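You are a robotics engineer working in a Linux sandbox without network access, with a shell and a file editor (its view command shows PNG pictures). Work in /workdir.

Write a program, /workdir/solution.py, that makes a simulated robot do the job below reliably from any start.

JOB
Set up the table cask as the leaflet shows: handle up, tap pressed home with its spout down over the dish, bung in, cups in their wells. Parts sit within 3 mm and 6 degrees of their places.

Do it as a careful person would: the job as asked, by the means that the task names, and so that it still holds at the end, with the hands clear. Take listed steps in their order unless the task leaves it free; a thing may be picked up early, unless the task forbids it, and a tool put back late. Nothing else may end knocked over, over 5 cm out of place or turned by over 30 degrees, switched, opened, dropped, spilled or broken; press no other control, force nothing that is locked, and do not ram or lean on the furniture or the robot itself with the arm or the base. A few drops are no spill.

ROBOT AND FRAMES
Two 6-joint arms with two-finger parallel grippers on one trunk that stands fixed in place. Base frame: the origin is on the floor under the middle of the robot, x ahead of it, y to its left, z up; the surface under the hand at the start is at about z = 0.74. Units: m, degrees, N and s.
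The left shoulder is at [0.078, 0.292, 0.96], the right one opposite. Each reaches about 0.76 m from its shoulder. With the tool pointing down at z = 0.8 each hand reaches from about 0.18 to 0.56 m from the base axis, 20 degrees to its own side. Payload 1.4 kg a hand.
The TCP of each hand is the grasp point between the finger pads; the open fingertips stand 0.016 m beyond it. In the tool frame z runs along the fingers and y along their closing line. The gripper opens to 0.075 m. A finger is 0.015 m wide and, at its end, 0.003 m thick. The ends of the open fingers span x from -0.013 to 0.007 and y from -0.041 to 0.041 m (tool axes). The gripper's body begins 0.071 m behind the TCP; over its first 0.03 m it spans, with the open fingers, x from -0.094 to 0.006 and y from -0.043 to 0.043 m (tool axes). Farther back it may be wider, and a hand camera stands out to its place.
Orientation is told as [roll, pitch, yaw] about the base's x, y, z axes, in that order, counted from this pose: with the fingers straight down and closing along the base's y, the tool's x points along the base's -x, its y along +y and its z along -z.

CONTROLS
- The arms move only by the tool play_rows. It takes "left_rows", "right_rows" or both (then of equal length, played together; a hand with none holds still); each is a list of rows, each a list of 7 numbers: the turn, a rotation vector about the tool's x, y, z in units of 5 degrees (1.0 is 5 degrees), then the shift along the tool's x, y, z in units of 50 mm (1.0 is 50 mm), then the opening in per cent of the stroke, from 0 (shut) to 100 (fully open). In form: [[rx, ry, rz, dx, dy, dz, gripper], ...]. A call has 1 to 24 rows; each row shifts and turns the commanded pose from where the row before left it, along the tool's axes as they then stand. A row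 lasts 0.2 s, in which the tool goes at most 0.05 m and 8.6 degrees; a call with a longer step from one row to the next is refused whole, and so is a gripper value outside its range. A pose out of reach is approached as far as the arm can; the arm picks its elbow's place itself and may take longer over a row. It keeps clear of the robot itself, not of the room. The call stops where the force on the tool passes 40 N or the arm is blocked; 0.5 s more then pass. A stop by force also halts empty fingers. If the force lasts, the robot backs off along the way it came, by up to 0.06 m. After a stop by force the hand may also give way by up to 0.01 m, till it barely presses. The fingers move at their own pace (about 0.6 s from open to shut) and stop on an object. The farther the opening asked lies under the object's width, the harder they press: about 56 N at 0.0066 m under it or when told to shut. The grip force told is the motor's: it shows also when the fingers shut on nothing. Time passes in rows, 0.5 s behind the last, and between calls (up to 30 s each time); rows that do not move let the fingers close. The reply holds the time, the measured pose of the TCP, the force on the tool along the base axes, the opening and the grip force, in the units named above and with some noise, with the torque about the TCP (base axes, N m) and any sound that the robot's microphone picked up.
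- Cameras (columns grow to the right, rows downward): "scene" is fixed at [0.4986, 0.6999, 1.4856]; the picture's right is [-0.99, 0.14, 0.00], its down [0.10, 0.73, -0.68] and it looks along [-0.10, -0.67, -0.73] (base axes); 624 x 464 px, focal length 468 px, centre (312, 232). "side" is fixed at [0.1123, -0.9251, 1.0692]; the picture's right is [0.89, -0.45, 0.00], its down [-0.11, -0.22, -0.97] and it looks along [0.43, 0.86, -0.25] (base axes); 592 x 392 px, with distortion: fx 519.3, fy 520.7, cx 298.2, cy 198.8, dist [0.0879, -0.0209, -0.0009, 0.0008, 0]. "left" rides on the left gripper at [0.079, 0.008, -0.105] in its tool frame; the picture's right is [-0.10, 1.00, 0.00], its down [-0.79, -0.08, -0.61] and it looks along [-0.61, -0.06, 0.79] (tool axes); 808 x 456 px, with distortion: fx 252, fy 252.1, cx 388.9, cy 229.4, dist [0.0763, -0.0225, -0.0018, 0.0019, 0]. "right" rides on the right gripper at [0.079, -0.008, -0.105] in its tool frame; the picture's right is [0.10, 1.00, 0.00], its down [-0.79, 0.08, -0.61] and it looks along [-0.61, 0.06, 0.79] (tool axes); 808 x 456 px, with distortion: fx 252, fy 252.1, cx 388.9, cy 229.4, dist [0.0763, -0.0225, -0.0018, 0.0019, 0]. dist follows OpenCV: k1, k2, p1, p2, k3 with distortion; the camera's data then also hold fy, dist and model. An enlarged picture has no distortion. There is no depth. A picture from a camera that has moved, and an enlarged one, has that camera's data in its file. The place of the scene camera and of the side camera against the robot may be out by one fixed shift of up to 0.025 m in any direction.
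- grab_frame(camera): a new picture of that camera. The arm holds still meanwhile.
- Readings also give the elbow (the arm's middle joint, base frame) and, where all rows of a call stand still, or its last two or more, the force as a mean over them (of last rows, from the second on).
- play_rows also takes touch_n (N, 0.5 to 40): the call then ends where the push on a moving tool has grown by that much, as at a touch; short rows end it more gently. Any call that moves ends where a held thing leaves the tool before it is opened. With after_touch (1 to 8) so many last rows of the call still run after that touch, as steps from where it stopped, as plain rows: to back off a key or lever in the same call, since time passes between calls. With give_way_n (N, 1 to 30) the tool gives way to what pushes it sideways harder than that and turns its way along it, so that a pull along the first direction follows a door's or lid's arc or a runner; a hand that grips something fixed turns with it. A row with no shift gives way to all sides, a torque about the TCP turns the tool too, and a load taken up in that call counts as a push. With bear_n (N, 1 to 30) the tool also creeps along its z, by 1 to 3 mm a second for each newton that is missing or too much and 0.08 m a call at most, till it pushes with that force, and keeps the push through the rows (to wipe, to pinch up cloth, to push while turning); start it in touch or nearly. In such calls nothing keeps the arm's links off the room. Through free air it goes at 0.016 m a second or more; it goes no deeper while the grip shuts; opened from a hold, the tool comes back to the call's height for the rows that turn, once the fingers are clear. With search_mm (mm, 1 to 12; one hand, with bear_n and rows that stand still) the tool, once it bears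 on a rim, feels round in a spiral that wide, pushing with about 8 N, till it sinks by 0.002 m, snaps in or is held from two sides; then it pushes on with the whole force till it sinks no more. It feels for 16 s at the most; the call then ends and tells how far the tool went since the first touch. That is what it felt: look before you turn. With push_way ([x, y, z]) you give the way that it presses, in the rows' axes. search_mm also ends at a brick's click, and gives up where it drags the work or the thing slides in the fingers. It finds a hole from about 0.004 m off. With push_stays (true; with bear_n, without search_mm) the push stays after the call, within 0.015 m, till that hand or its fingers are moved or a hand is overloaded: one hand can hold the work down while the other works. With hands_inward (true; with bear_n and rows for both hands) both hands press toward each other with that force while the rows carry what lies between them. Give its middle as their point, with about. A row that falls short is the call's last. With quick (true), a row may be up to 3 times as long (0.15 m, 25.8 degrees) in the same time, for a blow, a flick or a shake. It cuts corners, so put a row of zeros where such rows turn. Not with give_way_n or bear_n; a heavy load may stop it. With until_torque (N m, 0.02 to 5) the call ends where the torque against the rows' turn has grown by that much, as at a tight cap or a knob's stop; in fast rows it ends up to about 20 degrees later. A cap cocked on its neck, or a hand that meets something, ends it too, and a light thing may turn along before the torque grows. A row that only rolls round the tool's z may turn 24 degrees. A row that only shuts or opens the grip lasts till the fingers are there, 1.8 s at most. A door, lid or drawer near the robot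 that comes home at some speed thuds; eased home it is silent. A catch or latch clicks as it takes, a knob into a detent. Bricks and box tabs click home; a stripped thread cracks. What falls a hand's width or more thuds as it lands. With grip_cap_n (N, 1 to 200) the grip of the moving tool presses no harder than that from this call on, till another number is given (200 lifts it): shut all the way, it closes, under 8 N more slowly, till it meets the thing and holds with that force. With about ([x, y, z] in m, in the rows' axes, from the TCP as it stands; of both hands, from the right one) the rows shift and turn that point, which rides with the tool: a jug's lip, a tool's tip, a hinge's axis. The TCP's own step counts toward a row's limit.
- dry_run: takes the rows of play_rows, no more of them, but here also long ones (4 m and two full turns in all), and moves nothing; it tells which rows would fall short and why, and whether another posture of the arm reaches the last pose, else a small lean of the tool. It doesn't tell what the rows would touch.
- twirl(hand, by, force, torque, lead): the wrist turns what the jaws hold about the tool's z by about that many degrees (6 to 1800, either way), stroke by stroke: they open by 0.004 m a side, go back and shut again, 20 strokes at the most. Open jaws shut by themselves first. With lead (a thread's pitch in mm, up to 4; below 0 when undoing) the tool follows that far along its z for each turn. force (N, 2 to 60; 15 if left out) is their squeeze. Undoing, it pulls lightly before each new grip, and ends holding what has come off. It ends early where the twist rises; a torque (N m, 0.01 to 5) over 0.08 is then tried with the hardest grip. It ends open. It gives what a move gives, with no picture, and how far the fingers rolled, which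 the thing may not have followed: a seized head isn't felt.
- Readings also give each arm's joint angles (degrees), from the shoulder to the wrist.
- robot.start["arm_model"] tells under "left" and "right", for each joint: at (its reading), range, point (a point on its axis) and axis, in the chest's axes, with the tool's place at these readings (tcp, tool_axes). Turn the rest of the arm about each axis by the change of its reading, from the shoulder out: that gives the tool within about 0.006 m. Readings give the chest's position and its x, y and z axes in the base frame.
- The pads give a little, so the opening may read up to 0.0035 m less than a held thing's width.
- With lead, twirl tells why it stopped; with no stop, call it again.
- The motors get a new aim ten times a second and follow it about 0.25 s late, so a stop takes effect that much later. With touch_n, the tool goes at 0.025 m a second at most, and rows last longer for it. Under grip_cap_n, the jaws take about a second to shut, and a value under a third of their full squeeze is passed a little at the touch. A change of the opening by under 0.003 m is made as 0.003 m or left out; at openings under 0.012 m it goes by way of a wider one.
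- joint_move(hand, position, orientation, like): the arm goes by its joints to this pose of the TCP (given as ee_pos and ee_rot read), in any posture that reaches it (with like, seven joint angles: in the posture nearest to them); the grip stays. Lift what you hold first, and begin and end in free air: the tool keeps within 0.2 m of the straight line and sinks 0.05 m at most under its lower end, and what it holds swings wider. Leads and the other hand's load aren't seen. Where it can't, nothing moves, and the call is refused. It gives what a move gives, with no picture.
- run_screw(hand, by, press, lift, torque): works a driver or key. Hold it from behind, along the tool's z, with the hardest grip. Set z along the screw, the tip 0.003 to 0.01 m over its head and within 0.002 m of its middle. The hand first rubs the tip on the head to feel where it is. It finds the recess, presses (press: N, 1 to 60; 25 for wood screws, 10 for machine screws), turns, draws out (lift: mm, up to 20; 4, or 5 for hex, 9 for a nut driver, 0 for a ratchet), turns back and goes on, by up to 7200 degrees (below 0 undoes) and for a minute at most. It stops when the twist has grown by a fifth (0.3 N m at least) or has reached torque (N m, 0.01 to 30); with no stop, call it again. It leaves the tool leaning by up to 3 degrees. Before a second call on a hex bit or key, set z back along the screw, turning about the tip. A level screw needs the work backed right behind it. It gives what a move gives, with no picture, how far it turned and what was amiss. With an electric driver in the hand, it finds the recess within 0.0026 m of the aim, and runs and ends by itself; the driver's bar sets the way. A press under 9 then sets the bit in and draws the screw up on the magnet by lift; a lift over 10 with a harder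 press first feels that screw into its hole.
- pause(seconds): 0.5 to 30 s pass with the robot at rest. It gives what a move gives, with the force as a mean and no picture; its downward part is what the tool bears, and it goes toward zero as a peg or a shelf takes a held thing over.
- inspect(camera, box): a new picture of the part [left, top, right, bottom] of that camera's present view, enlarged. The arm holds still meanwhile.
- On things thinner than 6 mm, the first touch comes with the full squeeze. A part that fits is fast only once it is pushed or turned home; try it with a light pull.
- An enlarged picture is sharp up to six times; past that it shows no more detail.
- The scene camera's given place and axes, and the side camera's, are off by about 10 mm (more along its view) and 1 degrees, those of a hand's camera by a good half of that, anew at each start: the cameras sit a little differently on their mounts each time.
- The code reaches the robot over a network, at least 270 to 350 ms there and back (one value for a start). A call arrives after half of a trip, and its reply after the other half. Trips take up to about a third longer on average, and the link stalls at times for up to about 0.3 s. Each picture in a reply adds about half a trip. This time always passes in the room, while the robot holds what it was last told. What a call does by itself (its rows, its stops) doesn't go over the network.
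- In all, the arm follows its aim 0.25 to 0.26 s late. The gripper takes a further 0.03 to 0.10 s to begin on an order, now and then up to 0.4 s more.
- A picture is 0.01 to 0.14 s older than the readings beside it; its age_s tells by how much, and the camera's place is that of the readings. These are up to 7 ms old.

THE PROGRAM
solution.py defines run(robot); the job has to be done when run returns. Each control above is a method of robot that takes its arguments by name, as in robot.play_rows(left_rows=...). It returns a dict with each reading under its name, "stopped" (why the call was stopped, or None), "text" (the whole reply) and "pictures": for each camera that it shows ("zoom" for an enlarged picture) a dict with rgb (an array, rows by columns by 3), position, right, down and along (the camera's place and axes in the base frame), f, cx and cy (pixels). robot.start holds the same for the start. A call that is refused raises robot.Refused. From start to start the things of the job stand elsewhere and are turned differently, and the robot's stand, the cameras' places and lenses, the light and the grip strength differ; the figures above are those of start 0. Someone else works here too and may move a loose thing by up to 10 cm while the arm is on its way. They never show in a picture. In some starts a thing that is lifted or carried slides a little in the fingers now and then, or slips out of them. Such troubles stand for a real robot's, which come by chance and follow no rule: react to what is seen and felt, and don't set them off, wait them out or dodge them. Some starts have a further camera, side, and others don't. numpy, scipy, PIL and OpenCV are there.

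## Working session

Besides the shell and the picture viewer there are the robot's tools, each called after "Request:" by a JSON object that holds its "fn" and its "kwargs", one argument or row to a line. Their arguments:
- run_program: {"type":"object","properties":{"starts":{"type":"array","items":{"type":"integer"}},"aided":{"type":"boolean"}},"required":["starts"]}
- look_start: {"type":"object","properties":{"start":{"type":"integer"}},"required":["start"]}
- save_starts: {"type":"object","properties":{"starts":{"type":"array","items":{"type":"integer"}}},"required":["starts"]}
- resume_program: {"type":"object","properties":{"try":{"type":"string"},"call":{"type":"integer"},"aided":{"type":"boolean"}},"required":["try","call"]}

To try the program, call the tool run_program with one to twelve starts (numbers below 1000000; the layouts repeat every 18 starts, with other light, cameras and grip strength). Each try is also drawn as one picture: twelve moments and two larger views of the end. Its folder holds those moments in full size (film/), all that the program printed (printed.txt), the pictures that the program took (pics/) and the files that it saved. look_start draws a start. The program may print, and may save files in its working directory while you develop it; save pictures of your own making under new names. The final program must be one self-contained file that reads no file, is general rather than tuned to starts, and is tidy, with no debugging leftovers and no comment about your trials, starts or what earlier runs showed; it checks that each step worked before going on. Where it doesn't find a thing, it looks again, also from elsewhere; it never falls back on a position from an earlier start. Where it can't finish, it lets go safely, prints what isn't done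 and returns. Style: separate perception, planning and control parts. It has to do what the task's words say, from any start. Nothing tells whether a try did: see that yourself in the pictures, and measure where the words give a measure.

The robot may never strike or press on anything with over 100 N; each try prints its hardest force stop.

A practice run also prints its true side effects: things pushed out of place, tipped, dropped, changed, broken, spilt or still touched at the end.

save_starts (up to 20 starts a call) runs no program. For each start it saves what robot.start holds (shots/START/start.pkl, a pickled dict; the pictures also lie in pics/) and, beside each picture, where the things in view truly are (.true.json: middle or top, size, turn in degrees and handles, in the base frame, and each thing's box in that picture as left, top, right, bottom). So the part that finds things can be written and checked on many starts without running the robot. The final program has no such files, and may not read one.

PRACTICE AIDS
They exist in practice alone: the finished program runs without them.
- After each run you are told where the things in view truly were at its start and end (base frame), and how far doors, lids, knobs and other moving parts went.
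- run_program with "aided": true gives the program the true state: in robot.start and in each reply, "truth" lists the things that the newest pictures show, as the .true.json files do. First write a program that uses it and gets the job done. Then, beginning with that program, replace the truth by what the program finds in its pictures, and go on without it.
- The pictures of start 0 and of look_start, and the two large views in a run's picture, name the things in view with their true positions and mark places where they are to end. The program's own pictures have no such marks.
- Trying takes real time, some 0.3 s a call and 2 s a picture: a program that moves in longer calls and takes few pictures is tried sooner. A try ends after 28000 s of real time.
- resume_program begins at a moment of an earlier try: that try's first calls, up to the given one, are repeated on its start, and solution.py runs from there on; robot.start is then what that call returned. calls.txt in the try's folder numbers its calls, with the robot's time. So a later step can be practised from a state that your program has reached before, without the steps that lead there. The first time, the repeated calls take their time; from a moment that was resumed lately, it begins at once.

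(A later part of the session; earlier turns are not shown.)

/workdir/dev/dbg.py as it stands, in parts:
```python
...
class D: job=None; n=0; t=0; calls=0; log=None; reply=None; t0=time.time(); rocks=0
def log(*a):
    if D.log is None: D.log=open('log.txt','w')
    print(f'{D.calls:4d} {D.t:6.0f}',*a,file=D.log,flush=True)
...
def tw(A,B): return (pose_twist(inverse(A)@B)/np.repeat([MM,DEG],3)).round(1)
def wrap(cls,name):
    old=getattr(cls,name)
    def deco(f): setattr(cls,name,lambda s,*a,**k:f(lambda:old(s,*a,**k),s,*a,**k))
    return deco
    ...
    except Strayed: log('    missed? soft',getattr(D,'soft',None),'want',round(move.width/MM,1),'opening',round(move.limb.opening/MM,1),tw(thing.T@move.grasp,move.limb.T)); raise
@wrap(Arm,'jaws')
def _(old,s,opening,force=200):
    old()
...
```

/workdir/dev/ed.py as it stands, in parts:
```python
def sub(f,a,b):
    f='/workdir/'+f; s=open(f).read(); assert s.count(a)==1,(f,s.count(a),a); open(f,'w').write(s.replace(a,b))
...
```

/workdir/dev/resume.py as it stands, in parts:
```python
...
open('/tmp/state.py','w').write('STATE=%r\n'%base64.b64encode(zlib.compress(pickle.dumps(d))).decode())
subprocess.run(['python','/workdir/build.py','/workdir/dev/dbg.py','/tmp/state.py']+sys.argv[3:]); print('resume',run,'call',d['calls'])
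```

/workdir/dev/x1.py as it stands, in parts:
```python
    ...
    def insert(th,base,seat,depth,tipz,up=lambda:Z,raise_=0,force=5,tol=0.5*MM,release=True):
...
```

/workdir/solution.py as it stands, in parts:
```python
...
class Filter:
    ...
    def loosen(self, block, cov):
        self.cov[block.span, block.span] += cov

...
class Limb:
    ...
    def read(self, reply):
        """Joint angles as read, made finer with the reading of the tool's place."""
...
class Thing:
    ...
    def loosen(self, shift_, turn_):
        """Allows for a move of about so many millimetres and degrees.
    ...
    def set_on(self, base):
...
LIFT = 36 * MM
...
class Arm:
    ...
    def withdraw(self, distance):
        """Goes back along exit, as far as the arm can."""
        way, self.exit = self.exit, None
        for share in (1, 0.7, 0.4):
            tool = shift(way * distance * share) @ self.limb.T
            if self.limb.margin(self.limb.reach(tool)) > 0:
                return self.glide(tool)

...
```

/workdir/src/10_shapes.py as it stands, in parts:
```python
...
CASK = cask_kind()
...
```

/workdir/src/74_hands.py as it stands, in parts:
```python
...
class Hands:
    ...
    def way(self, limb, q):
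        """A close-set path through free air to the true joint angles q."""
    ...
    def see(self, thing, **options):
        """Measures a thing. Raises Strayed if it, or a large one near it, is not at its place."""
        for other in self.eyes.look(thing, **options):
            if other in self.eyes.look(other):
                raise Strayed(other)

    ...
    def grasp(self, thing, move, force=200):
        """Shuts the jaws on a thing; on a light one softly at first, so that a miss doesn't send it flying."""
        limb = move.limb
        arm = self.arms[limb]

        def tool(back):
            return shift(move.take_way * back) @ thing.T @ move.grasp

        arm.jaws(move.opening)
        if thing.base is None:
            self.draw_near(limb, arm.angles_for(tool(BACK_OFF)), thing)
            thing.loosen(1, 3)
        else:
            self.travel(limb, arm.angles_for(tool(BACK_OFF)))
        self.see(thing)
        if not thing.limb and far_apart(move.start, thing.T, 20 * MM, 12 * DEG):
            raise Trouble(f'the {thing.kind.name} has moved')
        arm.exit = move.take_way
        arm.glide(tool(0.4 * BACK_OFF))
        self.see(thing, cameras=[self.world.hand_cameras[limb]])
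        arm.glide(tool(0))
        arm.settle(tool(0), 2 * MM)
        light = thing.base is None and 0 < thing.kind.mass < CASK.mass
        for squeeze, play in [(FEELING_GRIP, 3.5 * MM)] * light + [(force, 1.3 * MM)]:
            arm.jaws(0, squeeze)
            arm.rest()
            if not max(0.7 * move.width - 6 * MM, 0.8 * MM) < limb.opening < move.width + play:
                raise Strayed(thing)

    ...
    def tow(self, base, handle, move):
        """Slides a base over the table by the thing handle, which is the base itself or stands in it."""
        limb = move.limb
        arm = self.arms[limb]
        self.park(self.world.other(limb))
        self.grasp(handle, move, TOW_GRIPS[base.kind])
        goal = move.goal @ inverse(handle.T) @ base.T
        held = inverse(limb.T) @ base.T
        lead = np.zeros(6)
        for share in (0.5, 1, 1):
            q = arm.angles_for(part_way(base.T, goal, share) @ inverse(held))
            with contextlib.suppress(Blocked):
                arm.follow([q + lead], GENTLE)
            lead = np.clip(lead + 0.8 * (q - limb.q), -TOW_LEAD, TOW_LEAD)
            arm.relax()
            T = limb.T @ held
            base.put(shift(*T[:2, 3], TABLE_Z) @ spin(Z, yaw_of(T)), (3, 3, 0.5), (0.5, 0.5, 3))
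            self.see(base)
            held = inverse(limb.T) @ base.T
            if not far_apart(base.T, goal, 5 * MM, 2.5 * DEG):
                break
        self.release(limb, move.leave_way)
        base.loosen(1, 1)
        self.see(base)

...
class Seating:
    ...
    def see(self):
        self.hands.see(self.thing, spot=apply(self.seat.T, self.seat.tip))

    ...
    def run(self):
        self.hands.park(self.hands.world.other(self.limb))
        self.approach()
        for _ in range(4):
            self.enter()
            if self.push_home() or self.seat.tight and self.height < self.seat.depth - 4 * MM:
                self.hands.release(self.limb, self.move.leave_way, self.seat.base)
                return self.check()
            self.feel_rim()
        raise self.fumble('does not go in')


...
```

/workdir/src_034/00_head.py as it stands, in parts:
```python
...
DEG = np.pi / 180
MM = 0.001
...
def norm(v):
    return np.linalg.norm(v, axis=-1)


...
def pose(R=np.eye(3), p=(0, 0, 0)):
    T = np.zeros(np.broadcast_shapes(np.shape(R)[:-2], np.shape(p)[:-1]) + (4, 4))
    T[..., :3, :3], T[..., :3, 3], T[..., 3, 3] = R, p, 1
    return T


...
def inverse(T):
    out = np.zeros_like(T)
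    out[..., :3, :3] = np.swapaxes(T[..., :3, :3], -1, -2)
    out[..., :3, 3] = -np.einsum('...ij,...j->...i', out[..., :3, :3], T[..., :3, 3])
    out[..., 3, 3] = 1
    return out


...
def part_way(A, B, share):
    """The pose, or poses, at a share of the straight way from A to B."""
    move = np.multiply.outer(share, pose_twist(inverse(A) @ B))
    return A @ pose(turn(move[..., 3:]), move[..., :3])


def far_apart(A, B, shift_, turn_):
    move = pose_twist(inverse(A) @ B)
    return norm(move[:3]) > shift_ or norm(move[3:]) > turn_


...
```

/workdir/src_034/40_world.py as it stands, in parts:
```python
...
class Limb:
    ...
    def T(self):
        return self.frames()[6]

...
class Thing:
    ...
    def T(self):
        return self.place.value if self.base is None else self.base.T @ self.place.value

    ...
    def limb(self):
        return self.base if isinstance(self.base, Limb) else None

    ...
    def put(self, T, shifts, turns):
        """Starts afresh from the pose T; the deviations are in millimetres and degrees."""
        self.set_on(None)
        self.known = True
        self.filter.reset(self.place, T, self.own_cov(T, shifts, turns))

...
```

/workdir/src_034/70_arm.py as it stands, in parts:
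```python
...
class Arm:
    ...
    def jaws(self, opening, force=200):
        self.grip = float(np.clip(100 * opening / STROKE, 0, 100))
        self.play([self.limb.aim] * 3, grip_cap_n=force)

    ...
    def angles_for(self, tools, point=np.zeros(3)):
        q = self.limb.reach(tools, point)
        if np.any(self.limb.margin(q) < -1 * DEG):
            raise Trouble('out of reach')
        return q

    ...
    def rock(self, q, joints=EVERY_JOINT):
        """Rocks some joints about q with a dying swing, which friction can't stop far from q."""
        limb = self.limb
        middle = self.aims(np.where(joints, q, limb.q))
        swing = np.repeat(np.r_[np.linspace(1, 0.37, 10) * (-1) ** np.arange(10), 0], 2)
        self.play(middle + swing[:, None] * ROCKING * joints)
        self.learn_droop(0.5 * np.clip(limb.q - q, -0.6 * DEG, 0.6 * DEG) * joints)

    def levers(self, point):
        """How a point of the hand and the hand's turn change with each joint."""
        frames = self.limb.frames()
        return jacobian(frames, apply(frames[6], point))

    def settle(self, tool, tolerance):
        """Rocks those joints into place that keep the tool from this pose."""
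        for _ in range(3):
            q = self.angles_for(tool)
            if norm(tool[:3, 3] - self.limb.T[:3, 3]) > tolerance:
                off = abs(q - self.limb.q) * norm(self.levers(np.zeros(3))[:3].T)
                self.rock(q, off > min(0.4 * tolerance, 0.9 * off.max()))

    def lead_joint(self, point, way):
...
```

```bash
cd /workdir; cp -r src src_035; python - <<'E'
import sys; sys.path.insert(0,'dev')
from ed import sub
sub('src/70_arm.py','''        """Rocks those joints into place that keep the tool from this pose."""
        for _ in range(3):
            q = self.angles_for(tool)
            if norm(tool[:3, 3] - self.limb.T[:3, 3]) > tolerance:
                off = abs(q - self.limb.q) * norm(self.levers(np.zeros(3))[:3].T)
                self.rock(q, off > min(0.4 * tolerance, 0.9 * off.max()))
''','''        """Rocks those joints into place that keep the tool from this pose."""
        q = self.angles_for(tool)
        if norm(tool[:3, 3] - self.limb.T[:3, 3]) > tolerance:
            off = abs(q - self.limb.q) * norm(self.levers(np.zeros(3))[:3].T)
            self.rock(q, off > min(0.4 * tolerance, 0.9 * off.max()))
''')
sub('src/74_hands.py','''        arm.settle(tool(0), 2 * MM)
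        light = thing.base is None and 0 < thing.kind.mass < CASK.mass
''','''        for _ in range(4):
            arm.settle(tool(0), 2 * MM)
        light = 0 < thing.kind.mass < CASK.mass and not isinstance(thing.base, Thing)
''')
sub('src/74_hands.py','''        held = inverse(limb.T) @ base.T
        lead = np.zeros(6)
        for share in (0.5, 1, 1):
            q = arm.angles_for(part_way(base.T, goal, share) @ inverse(held))
            with contextlib.suppress(Blocked):
''','''        in_hand, height = inverse(limb.T) @ handle.T, limb.T[2, 3]
        lead = np.zeros(6)
        for share in (0.5, 1, 1):
            held = inverse(limb.T) @ base.T
            tool = part_way(base.T, goal, share) @ inverse(held)
            tool[2, 3] = height - 1.5 * MM
            q = arm.angles_for(tool)
            with contextlib.suppress(Blocked):
''')
sub('src/74_hands.py','''            self.see(base)
            held = inverse(limb.T) @ base.T
            if not far_apart(base.T, goal, 5 * MM, 2.5 * DEG):
''','''            self.see(base)
            if handle is not base and far_apart(T, base.T, 13 * MM, 7 * DEG):
                handle.put(limb.T @ in_hand, 3, 8)
                arm.jaws(0)
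                return self.lift(handle, limb)
            if not far_apart(base.T, goal, 5 * MM, 2.5 * DEG):
''')
sub('src/74_hands.py','''        """Slides a base over the table by the thing handle, which is the base itself or stands in it."""
''','''        """Slides a base over the table by the thing handle, which is the base itself or stands in it.

        A handle that the base no longer follows has come out of it, and stays in the hand.
        """
''')
E
grep -n "def pick" -A26 src/74_hands.py; grep -n "def tips_over" -A10 src/*.py; grep -n "TIPPING" src/*.py
```

```text
91:    def pick(self, thing, move):
92-        """Takes a thing from where it is, which may be the other hand."""
93-        limb, giver = move.limb, thing.limb
94-        arm = self.arms[limb]
95-        if not giver:
96-            self.park(self.world.other(limb))
97-        thing.widths_tried.append(move.width)
98-        self.grasp(thing, move, GRIP_FORCES.get(thing.kind, 200))
99-        if giver:
100-            self.arms[giver].jaws(giver.opening + 2 * JAW_ROOM + 2 * MM)
101-        thing.set_on(limb)
102-        thing.loosen(1.5, 3)
103-        arm.gripped = limb.opening
104-        arm.exit = giver.T[:3, 2] if giver else Z
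105-        if tips_over(thing.kind, thing.T, move.grasp):
106-            arm.follow(arm.angles_for(thing.T @ TIPPING @ inverse(thing.place.value)), BRISK)
107-            arm.exit = None
108-        else:
109-            arm.withdraw(LIFT)
110-        if giver:
111-            self.park(giver)
112-        self.see(thing)
113-
114-    def release(self, limb, way, base=None):
115-        """Opens the hand and draws it back; what it held now rests on base, or on the table."""
116-        arm, thing = self.arms[limb], limb.held
117-        if thing:
src/62_grasps.py:177:def tips_over(kind, T, grasp):
src/62_grasps.py-178-    """Whether this is the upright cask held by its handle, which would swing in the jaws if lifted."""
src/62_grasps.py-179-    return (kind is CASK and T[2, 2] > 0.9) & (grasp[..., 1, 3] > 45 * MM)
src/62_grasps.py-180-
src/62_grasps.py-181-
src/62_grasps.py-182-def dangles(kind, T, grasp):
src/62_grasps.py-183-    """Whether this is the cask held by its tap boss, which bears it only while it hangs upright."""
src/62_grasps.py-184-    return (kind is CASK and T[2, 2] < 0.9) & (grasp[..., 1, 3] < 10 * MM)
src/62_grasps.py-185-
src/62_grasps.py-186-
src/62_grasps.py-187-def tipping_poses():
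src/62_grasps.py:194:TIPPING = tipping_poses()
src/62_grasps.py:234:            if space.solid_gap(T @ TIPPING[2::2], kind.points).min() < 6 * MM:
src/62_grasps.py:236:            for tilted in T @ TIPPING[2::2]:
src/64_plan.py:166:                    for tilted in TIPPING[::-4]:
src/74_hands.py:106:            arm.follow(arm.angles_for(thing.T @ TIPPING @ inverse(thing.place.value)), BRISK)
src/74_hands.py:136:            poses = move.goal @ TIPPING[::-1]
```

```bash
cd /workdir; python - <<'E'
import sys; sys.path.insert(0,'dev')
from ed import sub
sub('src/74_hands.py','''        thing.set_on(limb)
        thing.loosen(1.5, 3)
        arm.gripped = limb.opening
        arm.exit = giver.T[:3, 2] if giver else Z
        if tips_over''','''        self.take_up(thing, limb, giver.T[:3, 2] if giver else Z)
        if tips_over''')
sub('src/74_hands.py','''    def pick(self, thing, move):
''','''    def take_up(self, thing, limb, way):
        """Notes that a thing now rides in a hand, which has to leave along way."""
        thing.set_on(limb)
        thing.loosen(1.5, 3)
        self.arms[limb].gripped, self.arms[limb].exit = limb.opening, way

    def pick(self, thing, move):
''')
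sub('src/74_hands.py','''                return self.lift(handle, limb)
''','''                self.take_up(handle, limb, Z)
                arm.withdraw(LIFT)
                return self.see(handle)
''')
sub('dev/dbg.py','''@wrap(Arm,'jaws')
''','''@wrap(Arm,'settle')
def _(old,s,tool,tol):
    a=tw(tool,s.limb.T)[:3]; n=D.rocks; old()
    if D.rocks>n and (norm(a)>5 or norm(tw(tool,s.limb.T)[:3])>3): log('    settle',s.limb.name,a,'->',tw(tool,s.limb.T)[:3])
@wrap(Arm,'jaws')
''')
E
python build.py dev/dbg.py; python -c "import ast;ast.parse(open('solution.py').read())"; cat src/64_plan.py
```

```text
class Stop:
    """A pose on a thing's way, with each arm's Stations for bringing it there and for taking it on.

    In the air, giver holds the thing at the joint angles q.
    """

    def __init__(self, T, bring, take, cost=0.0, giver=None, q=None):
        self.T, self.bring, self.take, self.cost, self.giver, self.q = T, bring, take, cost, giver, q

    def least(self, grasps):
        return min(((take.costs + grasps.costs).min() for take in self.take.values()), default=np.inf)


class OneGrasp:
    """Stands for Stations where only the grasp k is of use."""

    def __init__(self, T, grasps, k):
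        self.tools, self.ways = T @ grasps.tools, np.zeros((len(grasps.costs), 3))
        self.costs = np.where(np.arange(len(grasps.costs)) == k, 0, np.inf)


class Move:
    """One carry: an arm takes a thing with the grasp k at one stop and leaves it at the next.

    via are the stops between the first and the last one of the whole chain.
    """

    def __init__(self, limb, grasps, k, chain, cost):
        self.limb, self.cost, self.via, self.in_air = limb, cost, chain[1:-1], bool(chain[1].giver)
        self.width, self.opening = grasps.widths[k], grasps.openings[k]
        take, bring = chain[0].take[limb], chain[1].bring[limb]
        self.start = chain[0].T
        self.grasp, self.take_way = inverse(self.start) @ take.tools[k], take.ways[k]
        self.goal, self.leave_way = bring.tools[k] @ inverse(self.grasp), bring.ways[k]


def counter_force(T, tools):
    """The force by which tools on the cask at T bear a unit push on the tap and keep the cask from tipping."""
    points = (inverse(T) @ tools @ shift(PAD))[..., :3, 3]
    return T[:3, 2] - np.multiply.outer((points[..., 1] - TAP_SEAT[1, 3]) / (112 * MM - points[..., 2]), Z)


def most_force(limb, q, force):
    """How many times a force the soft arm can put forth before it lags so far that it is stopped."""
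    frames = limb.frames(q)
    J = jacobian(frames, (frames[..., 6, :, :] @ shift(PAD))[..., :3, 3])
    lags = np.einsum('...ij,...i->...j', J[..., :3, :], force) / STIFFNESS
    turned = norm(np.einsum('...ij,...j->...i', J[..., 3:, :], lags))
    room = np.where(lags > 0, JOINT_HIGH - q, q - JOINT_LOW) + np.sign(lags) * limb.zero.value + 2 * DEG
    return np.minimum(42 * DEG / turned, (np.minimum(room, 28 * DEG) / (abs(lags) + 1e-9)).min(-1))


class Planner:
    TABLE_COST = 4
    HANDOVER_COST = 8
    FUMBLE_COST = 25

    def __init__(self, world):
        self.world = world
        self.rng = np.random.default_rng(0)

    def park(self, limb):
        """Joint angles that keep an arm out of the other's way."""
        return np.array([-limb.sign * 75, -15, 100, 80, 0, 0]) * DEG

    def space(self, limb, without=()):
        """An arm's space while the other one is parked."""
        return Space(self.world, limb, without, self.park(self.world.other(limb)))

    def viewpoint(self, limb, point):
        """Joint angles at which the hand points at a spot of the table from well above all things."""
        places = self.rng.uniform((0.24, point[1] - 0.2, 1.0), (0.5, point[1] + 0.2, 1.12), (400, 3))
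        tools = frame(point - places, np.cross(Z, places - limb.root[:3, 3]), places)
        q = limb.solve(tools)
        fine = limb.margin(q) > 5 * DEG
        if not fine.any():
            return None
        free = Space(self.world, limb).clearance(q[fine], STROKE) >= FAR
        return q[fine][free][np.argmin(tools[fine][free, 2, 2])] if free.any() else None

    def stop(self, thing, T, grasps, up=Z, cost=0.0):
        stations = {limb: Stations(self.space(limb, [thing]), thing.kind, T, grasps, up,
                                   len(grasps.costs) - 1 if limb is thing.limb else None)
                    for limb in self.world.limbs}
        return Stop(T, stations, stations, cost)

    def hold(self, limb, tap):
        """The Move by which an arm takes hold of the seated cask, well away from the tap's place."""
        cask = self.world.one(CASK)
        grasps = clear_of(cask_holds(), cask, self.world.riders(cask))
        stations = Stations(self.space(limb, [cask, tap]), CASK, cask.T, grasps, lift=0)
        k = np.flatnonzero(np.isfinite(stations.costs))
        if not len(k):
            return None
        q = limb.solve(stations.tools[k])
        balls = ball_centres(limb.frames(q))
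        room = (norm(balls - apply(cask.T @ TAP_SEAT, [0, 0.03, 0.12])) - BALL_RADII).min(1)
        weakness = np.maximum(23 - most_force(limb, q, counter_force(cask.T, stations.tools[k])), 0)
        costs = stations.costs[k] + grasps.costs[k] + 60 * np.maximum(0.16 - room, 0) + 0.7 * weakness
        return Move(limb, grasps, k[costs.argmin()], [Stop(cask.T, {limb: stations}, {limb: stations})] * 2,
                    costs.min())

    def seat_stop(self, thing, seat, grasps):
        """The stop at a seat. One arm has the tap by its barrel while the other holds the cask."""
        if seat.kind is not TAP:
            return self.stop(thing, shift(seat.up * seat.loose) @ seat.T, grasps, seat.up)
        stations = {}
        for limb in self.world.limbs:
            hold = self.hold(self.world.other(limb), thing)
            if hold:
                space = Space(self.world, limb, [thing], hold.limb.solve(hold.goal @ hold.grasp), [hold.width])
                stations[limb] = Stations(space, TAP, seat.T, grasps, seat.up,
                                          len(grasps.costs) - 1 if limb is thing.limb else None)
                most = np.nan_to_num(most_force(limb, limb.solve(stations[limb].tools), -seat.up))
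                weakness = 3 * (1 - grasps.tools[:, 2, 2] ** 2) + 0.6 * np.maximum(42 - most, 0)
                weakness += 12 * (grasps.widths > 30 * MM)
                stations[limb].costs += np.where(grasps.widths > 14 * MM, hold.cost + weakness, np.inf)
        return Stop(seat.T, stations, stations)

    def handover(self, thing, grasps, k, giver, q):
        """The stop where the giver, at the joint angles q, holds a thing out with the grasp k."""
        tool = giver.frames(q)[6]
        T = tool @ inverse(grasps.tools[k])
        taker = self.world.other(giver)
        space = Space(self.world, taker, [thing], q, [grasps.widths[k], grasps.openings[k]])
        return Stop(T, {giver: OneGrasp(T, grasps, k)},
                    {taker: Stations(space, thing.kind, T, grasps, tool[:3, 2])}, self.HANDOVER_COST, giver, q)

    def stands(self, thing, count):
        """So many ways to stand a thing down, drawn from those not far from how it is turned now."""
        stands = np.array(thing.kind.stands)
        turns = angle_between(stands[:, 2, :3], thing.T[2, :3])
        turns[abs(stands[:, 2, 2] - stands[turns.argmin(), 2, 2]) > 0.5] = np.inf
        return stands[np.argmin(turns + self.rng.uniform(0, 100 * DEG, (count, len(stands))), 1)]

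    def table_poses(self, thing, goal, haste=1, rest=None):
        """Poses on free parts of the table: first the roomy ones and, with haste, those on the way."""
        kind, count = thing.kind, 3000
        rests = self.stands(thing, count) if rest is None else rest[None]
        side = 0.55 - kind.radius / 2
        spots = np.c_[self.rng.uniform((0.22 + 0.7 * kind.radius, -side), (0.66, side), (count, 2)), np.full(count, TABLE_Z)]
        poses = (shift(spots) @ spin(Z, self.rng.uniform(0, 2 * np.pi, count))
                 @ shift(-apply(rests, kind.middle[None])[:, 0] * [1, 1, 0]) @ rests)
        room = np.clip(1.5 * (0.21 - abs(spots[:, 0] - 0.45)) + 0.06, 0, 0.12)
        for other in self.world.known():
            if not other.goes_with(thing):
                local = apply(inverse(other.T), spots + 20 * MM * Z)
                room = np.min([room] + [solid.distance(local) for solid in other.kind.solids], 0)
        detour = norm(spots - thing.middle) + norm(spots - goal[:3, 3])
        poses = poses[np.argsort((0.3 + 0.7 * haste) * detour - 5 * room + self.rng.uniform(0, 0.5, count))]
        return poses[self.space(self.world.limbs[0], [thing]).solid_gap(poses, kind.points) > 20 * MM]

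    def table_stops(self, thing, poses, grasps):
        return (self.stop(thing, T, grasps, cost=self.TABLE_COST) for T in poses)

    def promising(self, thing, poses, grasps, last):
        """Those of the poses, the best first, at which a thing can be had in a way that suits the stop last."""
        best = np.full(len(poses), np.inf)
        for limb, bring in last.bring.items():
            space, wanted = self.space(limb, [thing]), bring.costs + grasps.costs
            for k in np.argsort(wanted + self.rng.uniform(0, 6, len(wanted)))[:16]:
                costs = np.where(wanted[k] + 2 < best, 0, np.inf)
                if tips_over(thing.kind, poses[0], grasps.tools[k]):
                    for tilted in TIPPING[::-4]:
                        costs = rate(space, poses @ tilted @ grasps.tools[k], grasps.widths[k], costs)
                costs = rate(space, poses @ grasps.tools[k], grasps.openings[k], costs)
                best = np.minimum(best, costs + wanted[k])
        order = np.argsort(best + self.rng.uniform(0, 3, len(best)))
        yield from poses[order[np.isfinite(best[order])]]

    def meeting(self, thing, grasps, giver, k, j):
        """Joint angles at which the giver holds a thing out with the grasp k, handy for the grasp j; or None."""
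        taker = self.world.other(giver)
        turns = Rotation.random(400, self.rng).as_matrix()
        for _ in range(3):
            tools = pose(turns, self.rng.uniform((0.3, -0.08, 0.92), (0.5, 0.08, 1.1), (len(turns), 3)))
            q = giver.solve(tools)
            met = tools @ inverse(grasps.tools[k]) @ grasps.tools[j]
            ease = np.minimum(giver.margin(q), taker.margin(taker.solve(met)))
            best = np.argsort(-ease)[:10]
            turns = np.repeat(turns[best], 15, 0) @ turn(self.rng.normal(0, 10 * DEG, (150, 3)))
        q = q[best[ease[best] > 8 * DEG]]
        if not len(q):
            return None
        return next(iter(q[self.space(giver, [thing]).clearance(q, STROKE) >= FAR]), None)

    def air_stops(self, thing, grasps, stops):
        """Handovers, one or two in a row, from grasps that can be had at a stop to grasps that suit the goal."""
        def draw(costs, *held):
            costs = np.minimum(costs, 99) + grasps.costs + self.rng.uniform(0, 5, len(grasps.costs))
            best = np.argsort(costs)[:60]
            return best[np.argmin(costs[best] + sum(jostling(grasps[best], grasps[k]) for k in held))]

        givers = [(limb, take.costs) for stop in stops if stop is not stops[1]
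                  for limb, take in stop.take.items() if np.isfinite(take.costs).any()]
        wanted = {limb: bring.costs for limb, bring in stops[1].bring.items() if np.isfinite(bring.costs).any()}
        for _ in range(50 if givers and thing.kind is not CASK else 0):
            giver, costs = givers[int(len(givers) * self.rng.uniform() ** 3)]
            taker = self.world.other(giver)
            if giver not in wanted or taker in wanted and self.rng.uniform() < 0.8:
                k = draw(costs, draw(wanted[taker]))
                passes = [(giver, k, draw(wanted[taker], k))]
            else:
                k, last = draw(costs), draw(wanted[giver])
                between = draw(0, k, last)
                passes = [(giver, k, between), (taker, between, last)]
            places = [self.meeting(thing, grasps, *one) for one in passes]
            if all(q is not None for q in places):
                yield from (self.handover(thing, grasps, k, limb, q) for (limb, k, _), q in zip(passes, places))

    def first_stop(self, thing):
        """The thing's grasps, the one that holds it now being the last, and the stop where it is.

        A sort of grasp that has been tried again and again grows dearer.
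        """
        grasps = clear_of(grasps_of(thing.kind), thing, self.world.riders(thing))
        if thing.kind is CASK and thing.tumbled:
            grasps = grasps + rolled_cask_grasps()
        tried = np.sum(abs(grasps.widths[:, None] - thing.widths_tried) < 3.5 * MM, 1)
        grasps = Grasps(grasps.tools, grasps.widths, grasps.costs + np.maximum(tried - 1, 0) * 1.5, grasps.holds)
        holder = thing.limb
        if not holder:
            first = self.stop(thing, thing.T, grasps)
            nimble = thing.kind.radius < SMALL or thing.kind is SADDLE and thing.base is not self.world.one(RACK)
            if nimble and first.least(grasps) > 13:
                grasps = sum((askew(self.space(limb, [thing]), thing, grasps, self.rng)
                              for limb in self.world.limbs), grasps)
                first = self.stop(thing, thing.T, grasps)
            return grasps, first
        grasps = grasps + Grasps([inverse(thing.place.value)], [holder.opening + 2 * MM], 0, 0.2)
        first = self.handover(thing, grasps, len(grasps.costs) - 1, holder, holder.q)
        first.take[holder] = first.bring[holder]
        return grasps, first

    def next_move(self, thing, seat, before=None):
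        """The first carry of the cheapest chain that brings a thing to a seat, or None.

        The stops of the Move before are tried first.
        """
        grasps, first = self.first_stop(thing)
        stops = [first, self.seat_stop(thing, seat, grasps)]
        if thing.fumbled and thing.limb in stops[1].bring:
            stops[1].bring[thing.limb].costs[-1] += self.FUMBLE_COST
        floor = stops[0].least(grasps) + stops[1].least(grasps)
        if not np.isfinite(floor):
            return None
        for stop in before.via if before else ():
            if not stop.giver:
                stops.append(self.stop(thing, stop.T, grasps, cost=stop.cost))
            else:
                unlike = norm((stop.T @ grasps.tools - stop.giver.frames(stop.q)[6]).reshape(-1, 16))
                for k in {unlike.argmin(), len(unlike) - 1 if stop.giver is thing.limb else unlike.argmin()}:
                    stops.append(self.handover(thing, grasps, k, stop.giver, stop.q))

        def carries(a, b):
            return {limb: a.take[limb].costs + b.bring[limb].costs + grasps.costs + b.cost + 0.1
                    for limb in a.take if limb in b.bring}

        def more_stops():
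            poses = self.table_poses(thing, seat.T)
            roomy = self.table_stops(thing, poses, grasps)
            apt = self.table_stops(thing, self.promising(thing, poses, grasps, stops[1]), grasps)
            yield itertools.islice(roomy, 12)
            while True:
                yield itertools.chain(itertools.islice(apt, 8), itertools.islice(roomy, 6),
                                      itertools.islice(self.air_stops(thing, grasps, stops), 14))

        batches = more_stops()
        known = {}
        for batch in range(12):
            for a, b in itertools.product(stops, stops):
                if (a, b) not in known:
                    known[a, b] = min((c.min() for c in carries(a, b).values()), default=np.inf)
            lengths = np.array([[known[a, b] for b in stops] for a in stops])
            total, after = dijkstra(lengths.T, indices=1, return_predecessors=True)
            if total[0] < max(floor + 8 + 5 * batch, before.cost if before else 0):
                break
            stops += list(next(batches))
        if after[0] < 0:
            return None
        chain = [0]
        while chain[-1] != 1:
            chain.append(after[chain[-1]])
        limb, costs = min(carries(first, stops[chain[1]]).items(), key=lambda item: item[1].min())
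        return Move(limb, grasps, costs.argmin(), [stops[k] for k in chain], total[0])

    def move_aside(self, thing, rest=None):
        """The Move that leaves a thing on a free and handy part of the table, or None.

        A held thing that can't be stood there is brought down just as it hangs in the fingers.
        """
        grasps, first = self.first_stop(thing)
        moves = []
        for count, stop in enumerate(self.table_stops(thing, self.table_poses(thing, thing.T, 0, rest)[:120], grasps)):
            for limb in [thing.limb] if thing.limb else self.world.limbs:
                costs = (first.take[limb].costs + stop.bring[limb].costs + grasps.costs
                         + 2 * min(stop.least(grasps), 50))
                if np.isfinite(costs.min()):
                    moves.append(Move(limb, grasps, costs.argmin(), [first, stop], costs.min()))
            if len(moves) > 12 or moves and count > 40:
                break
        if not moves and thing.limb and rest is None:
            hanging = frame(-Z, Y) @ thing.place.value
            lowest = min(apply(hanging, thing.kind.points)[:, 2].min(), -FINGERTIP - 1 * MM)
            return self.move_aside(thing, shift(-lowest * Z) @ hanging)
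        return min(moves, key=lambda move: move.cost, default=None)

    def stroke(self, cask):
        """An arm, and the poses of its shut hand that roll the lying cask so that its handle comes up; or None.

        The fingertips come down on the belly before its top and go along with it. None is also given
        if the handle is up already.
        """
        upper = frame(cask.T[:3, 2], Z, cask.T[:3, 3])
        roll = yaw_of(inverse(upper) @ cask.T)
        if abs(cask.T[2, 2]) > 0.3 or abs(roll) < 70 * DEG:
            return None
        turns = -np.sign(roll) * np.r_[0, np.linspace(0, 70, 8), 70] * DEG
        casks = shift(np.outer(-turns * BELLY * MM, upper[:3, 0])) @ cask.T @ spin(Z, turns)
        spot = inverse(cask.T) @ upper @ spin(Z, -0.6 * turns[-1]) @ at(0, BELLY - 5, 70)
        tips = (casks @ spot)[:, :3, 3] + np.outer(np.r_[1, np.zeros(8), 1], LIFT * Z)
        hands = frame(self.rng.normal(0, 0.5, (400, 3)) * [1, 1, 0] - Z, self.rng.normal(size=(400, 3)))
        tools = shift(tips)[:, None] @ hands @ shift(-FINGERTIP * Z)
        best = np.inf, None
        for limb in self.world.limbs:
            space, costs = self.space(limb, [cask]), 0
            for T, poses in zip(casks, tools):
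                costs = rate(space, poses, 0, costs, own_gap=body_gap(CASK.solids, at(0, 0, -14) @ T))
            costs += 4 * hands[:, 2, 2] + 4
            best = min(best, (costs.min(), (limb, tools[:, costs.argmin()])), key=lambda option: option[0])
        return best[1]

    def pick_cost(self, thing):
        grasps, first = self.first_stop(thing)
        return first.least(grasps)

    def shut_in(self, seats):
        """The small things that will be hard to take when the cask lies in its saddles."""
        small = [thing for thing in self.world.known() if thing.kind.radius < SMALL and not thing.base]
        with self.world.imagined():
            for thing, seat in zip([*self.world.all(SADDLE), self.world.one(CASK)],
                                   [seat for seat in seats if seat.kind in (SADDLE, CASK)]):
                thing.mount(seat.base, seat.place, 1, 1)
            later = {thing: self.pick_cost(thing) for thing in small}
        return [thing for thing in small if later[thing] > 15 or later[thing] > max(self.pick_cost(thing) + 3, 9)]
```

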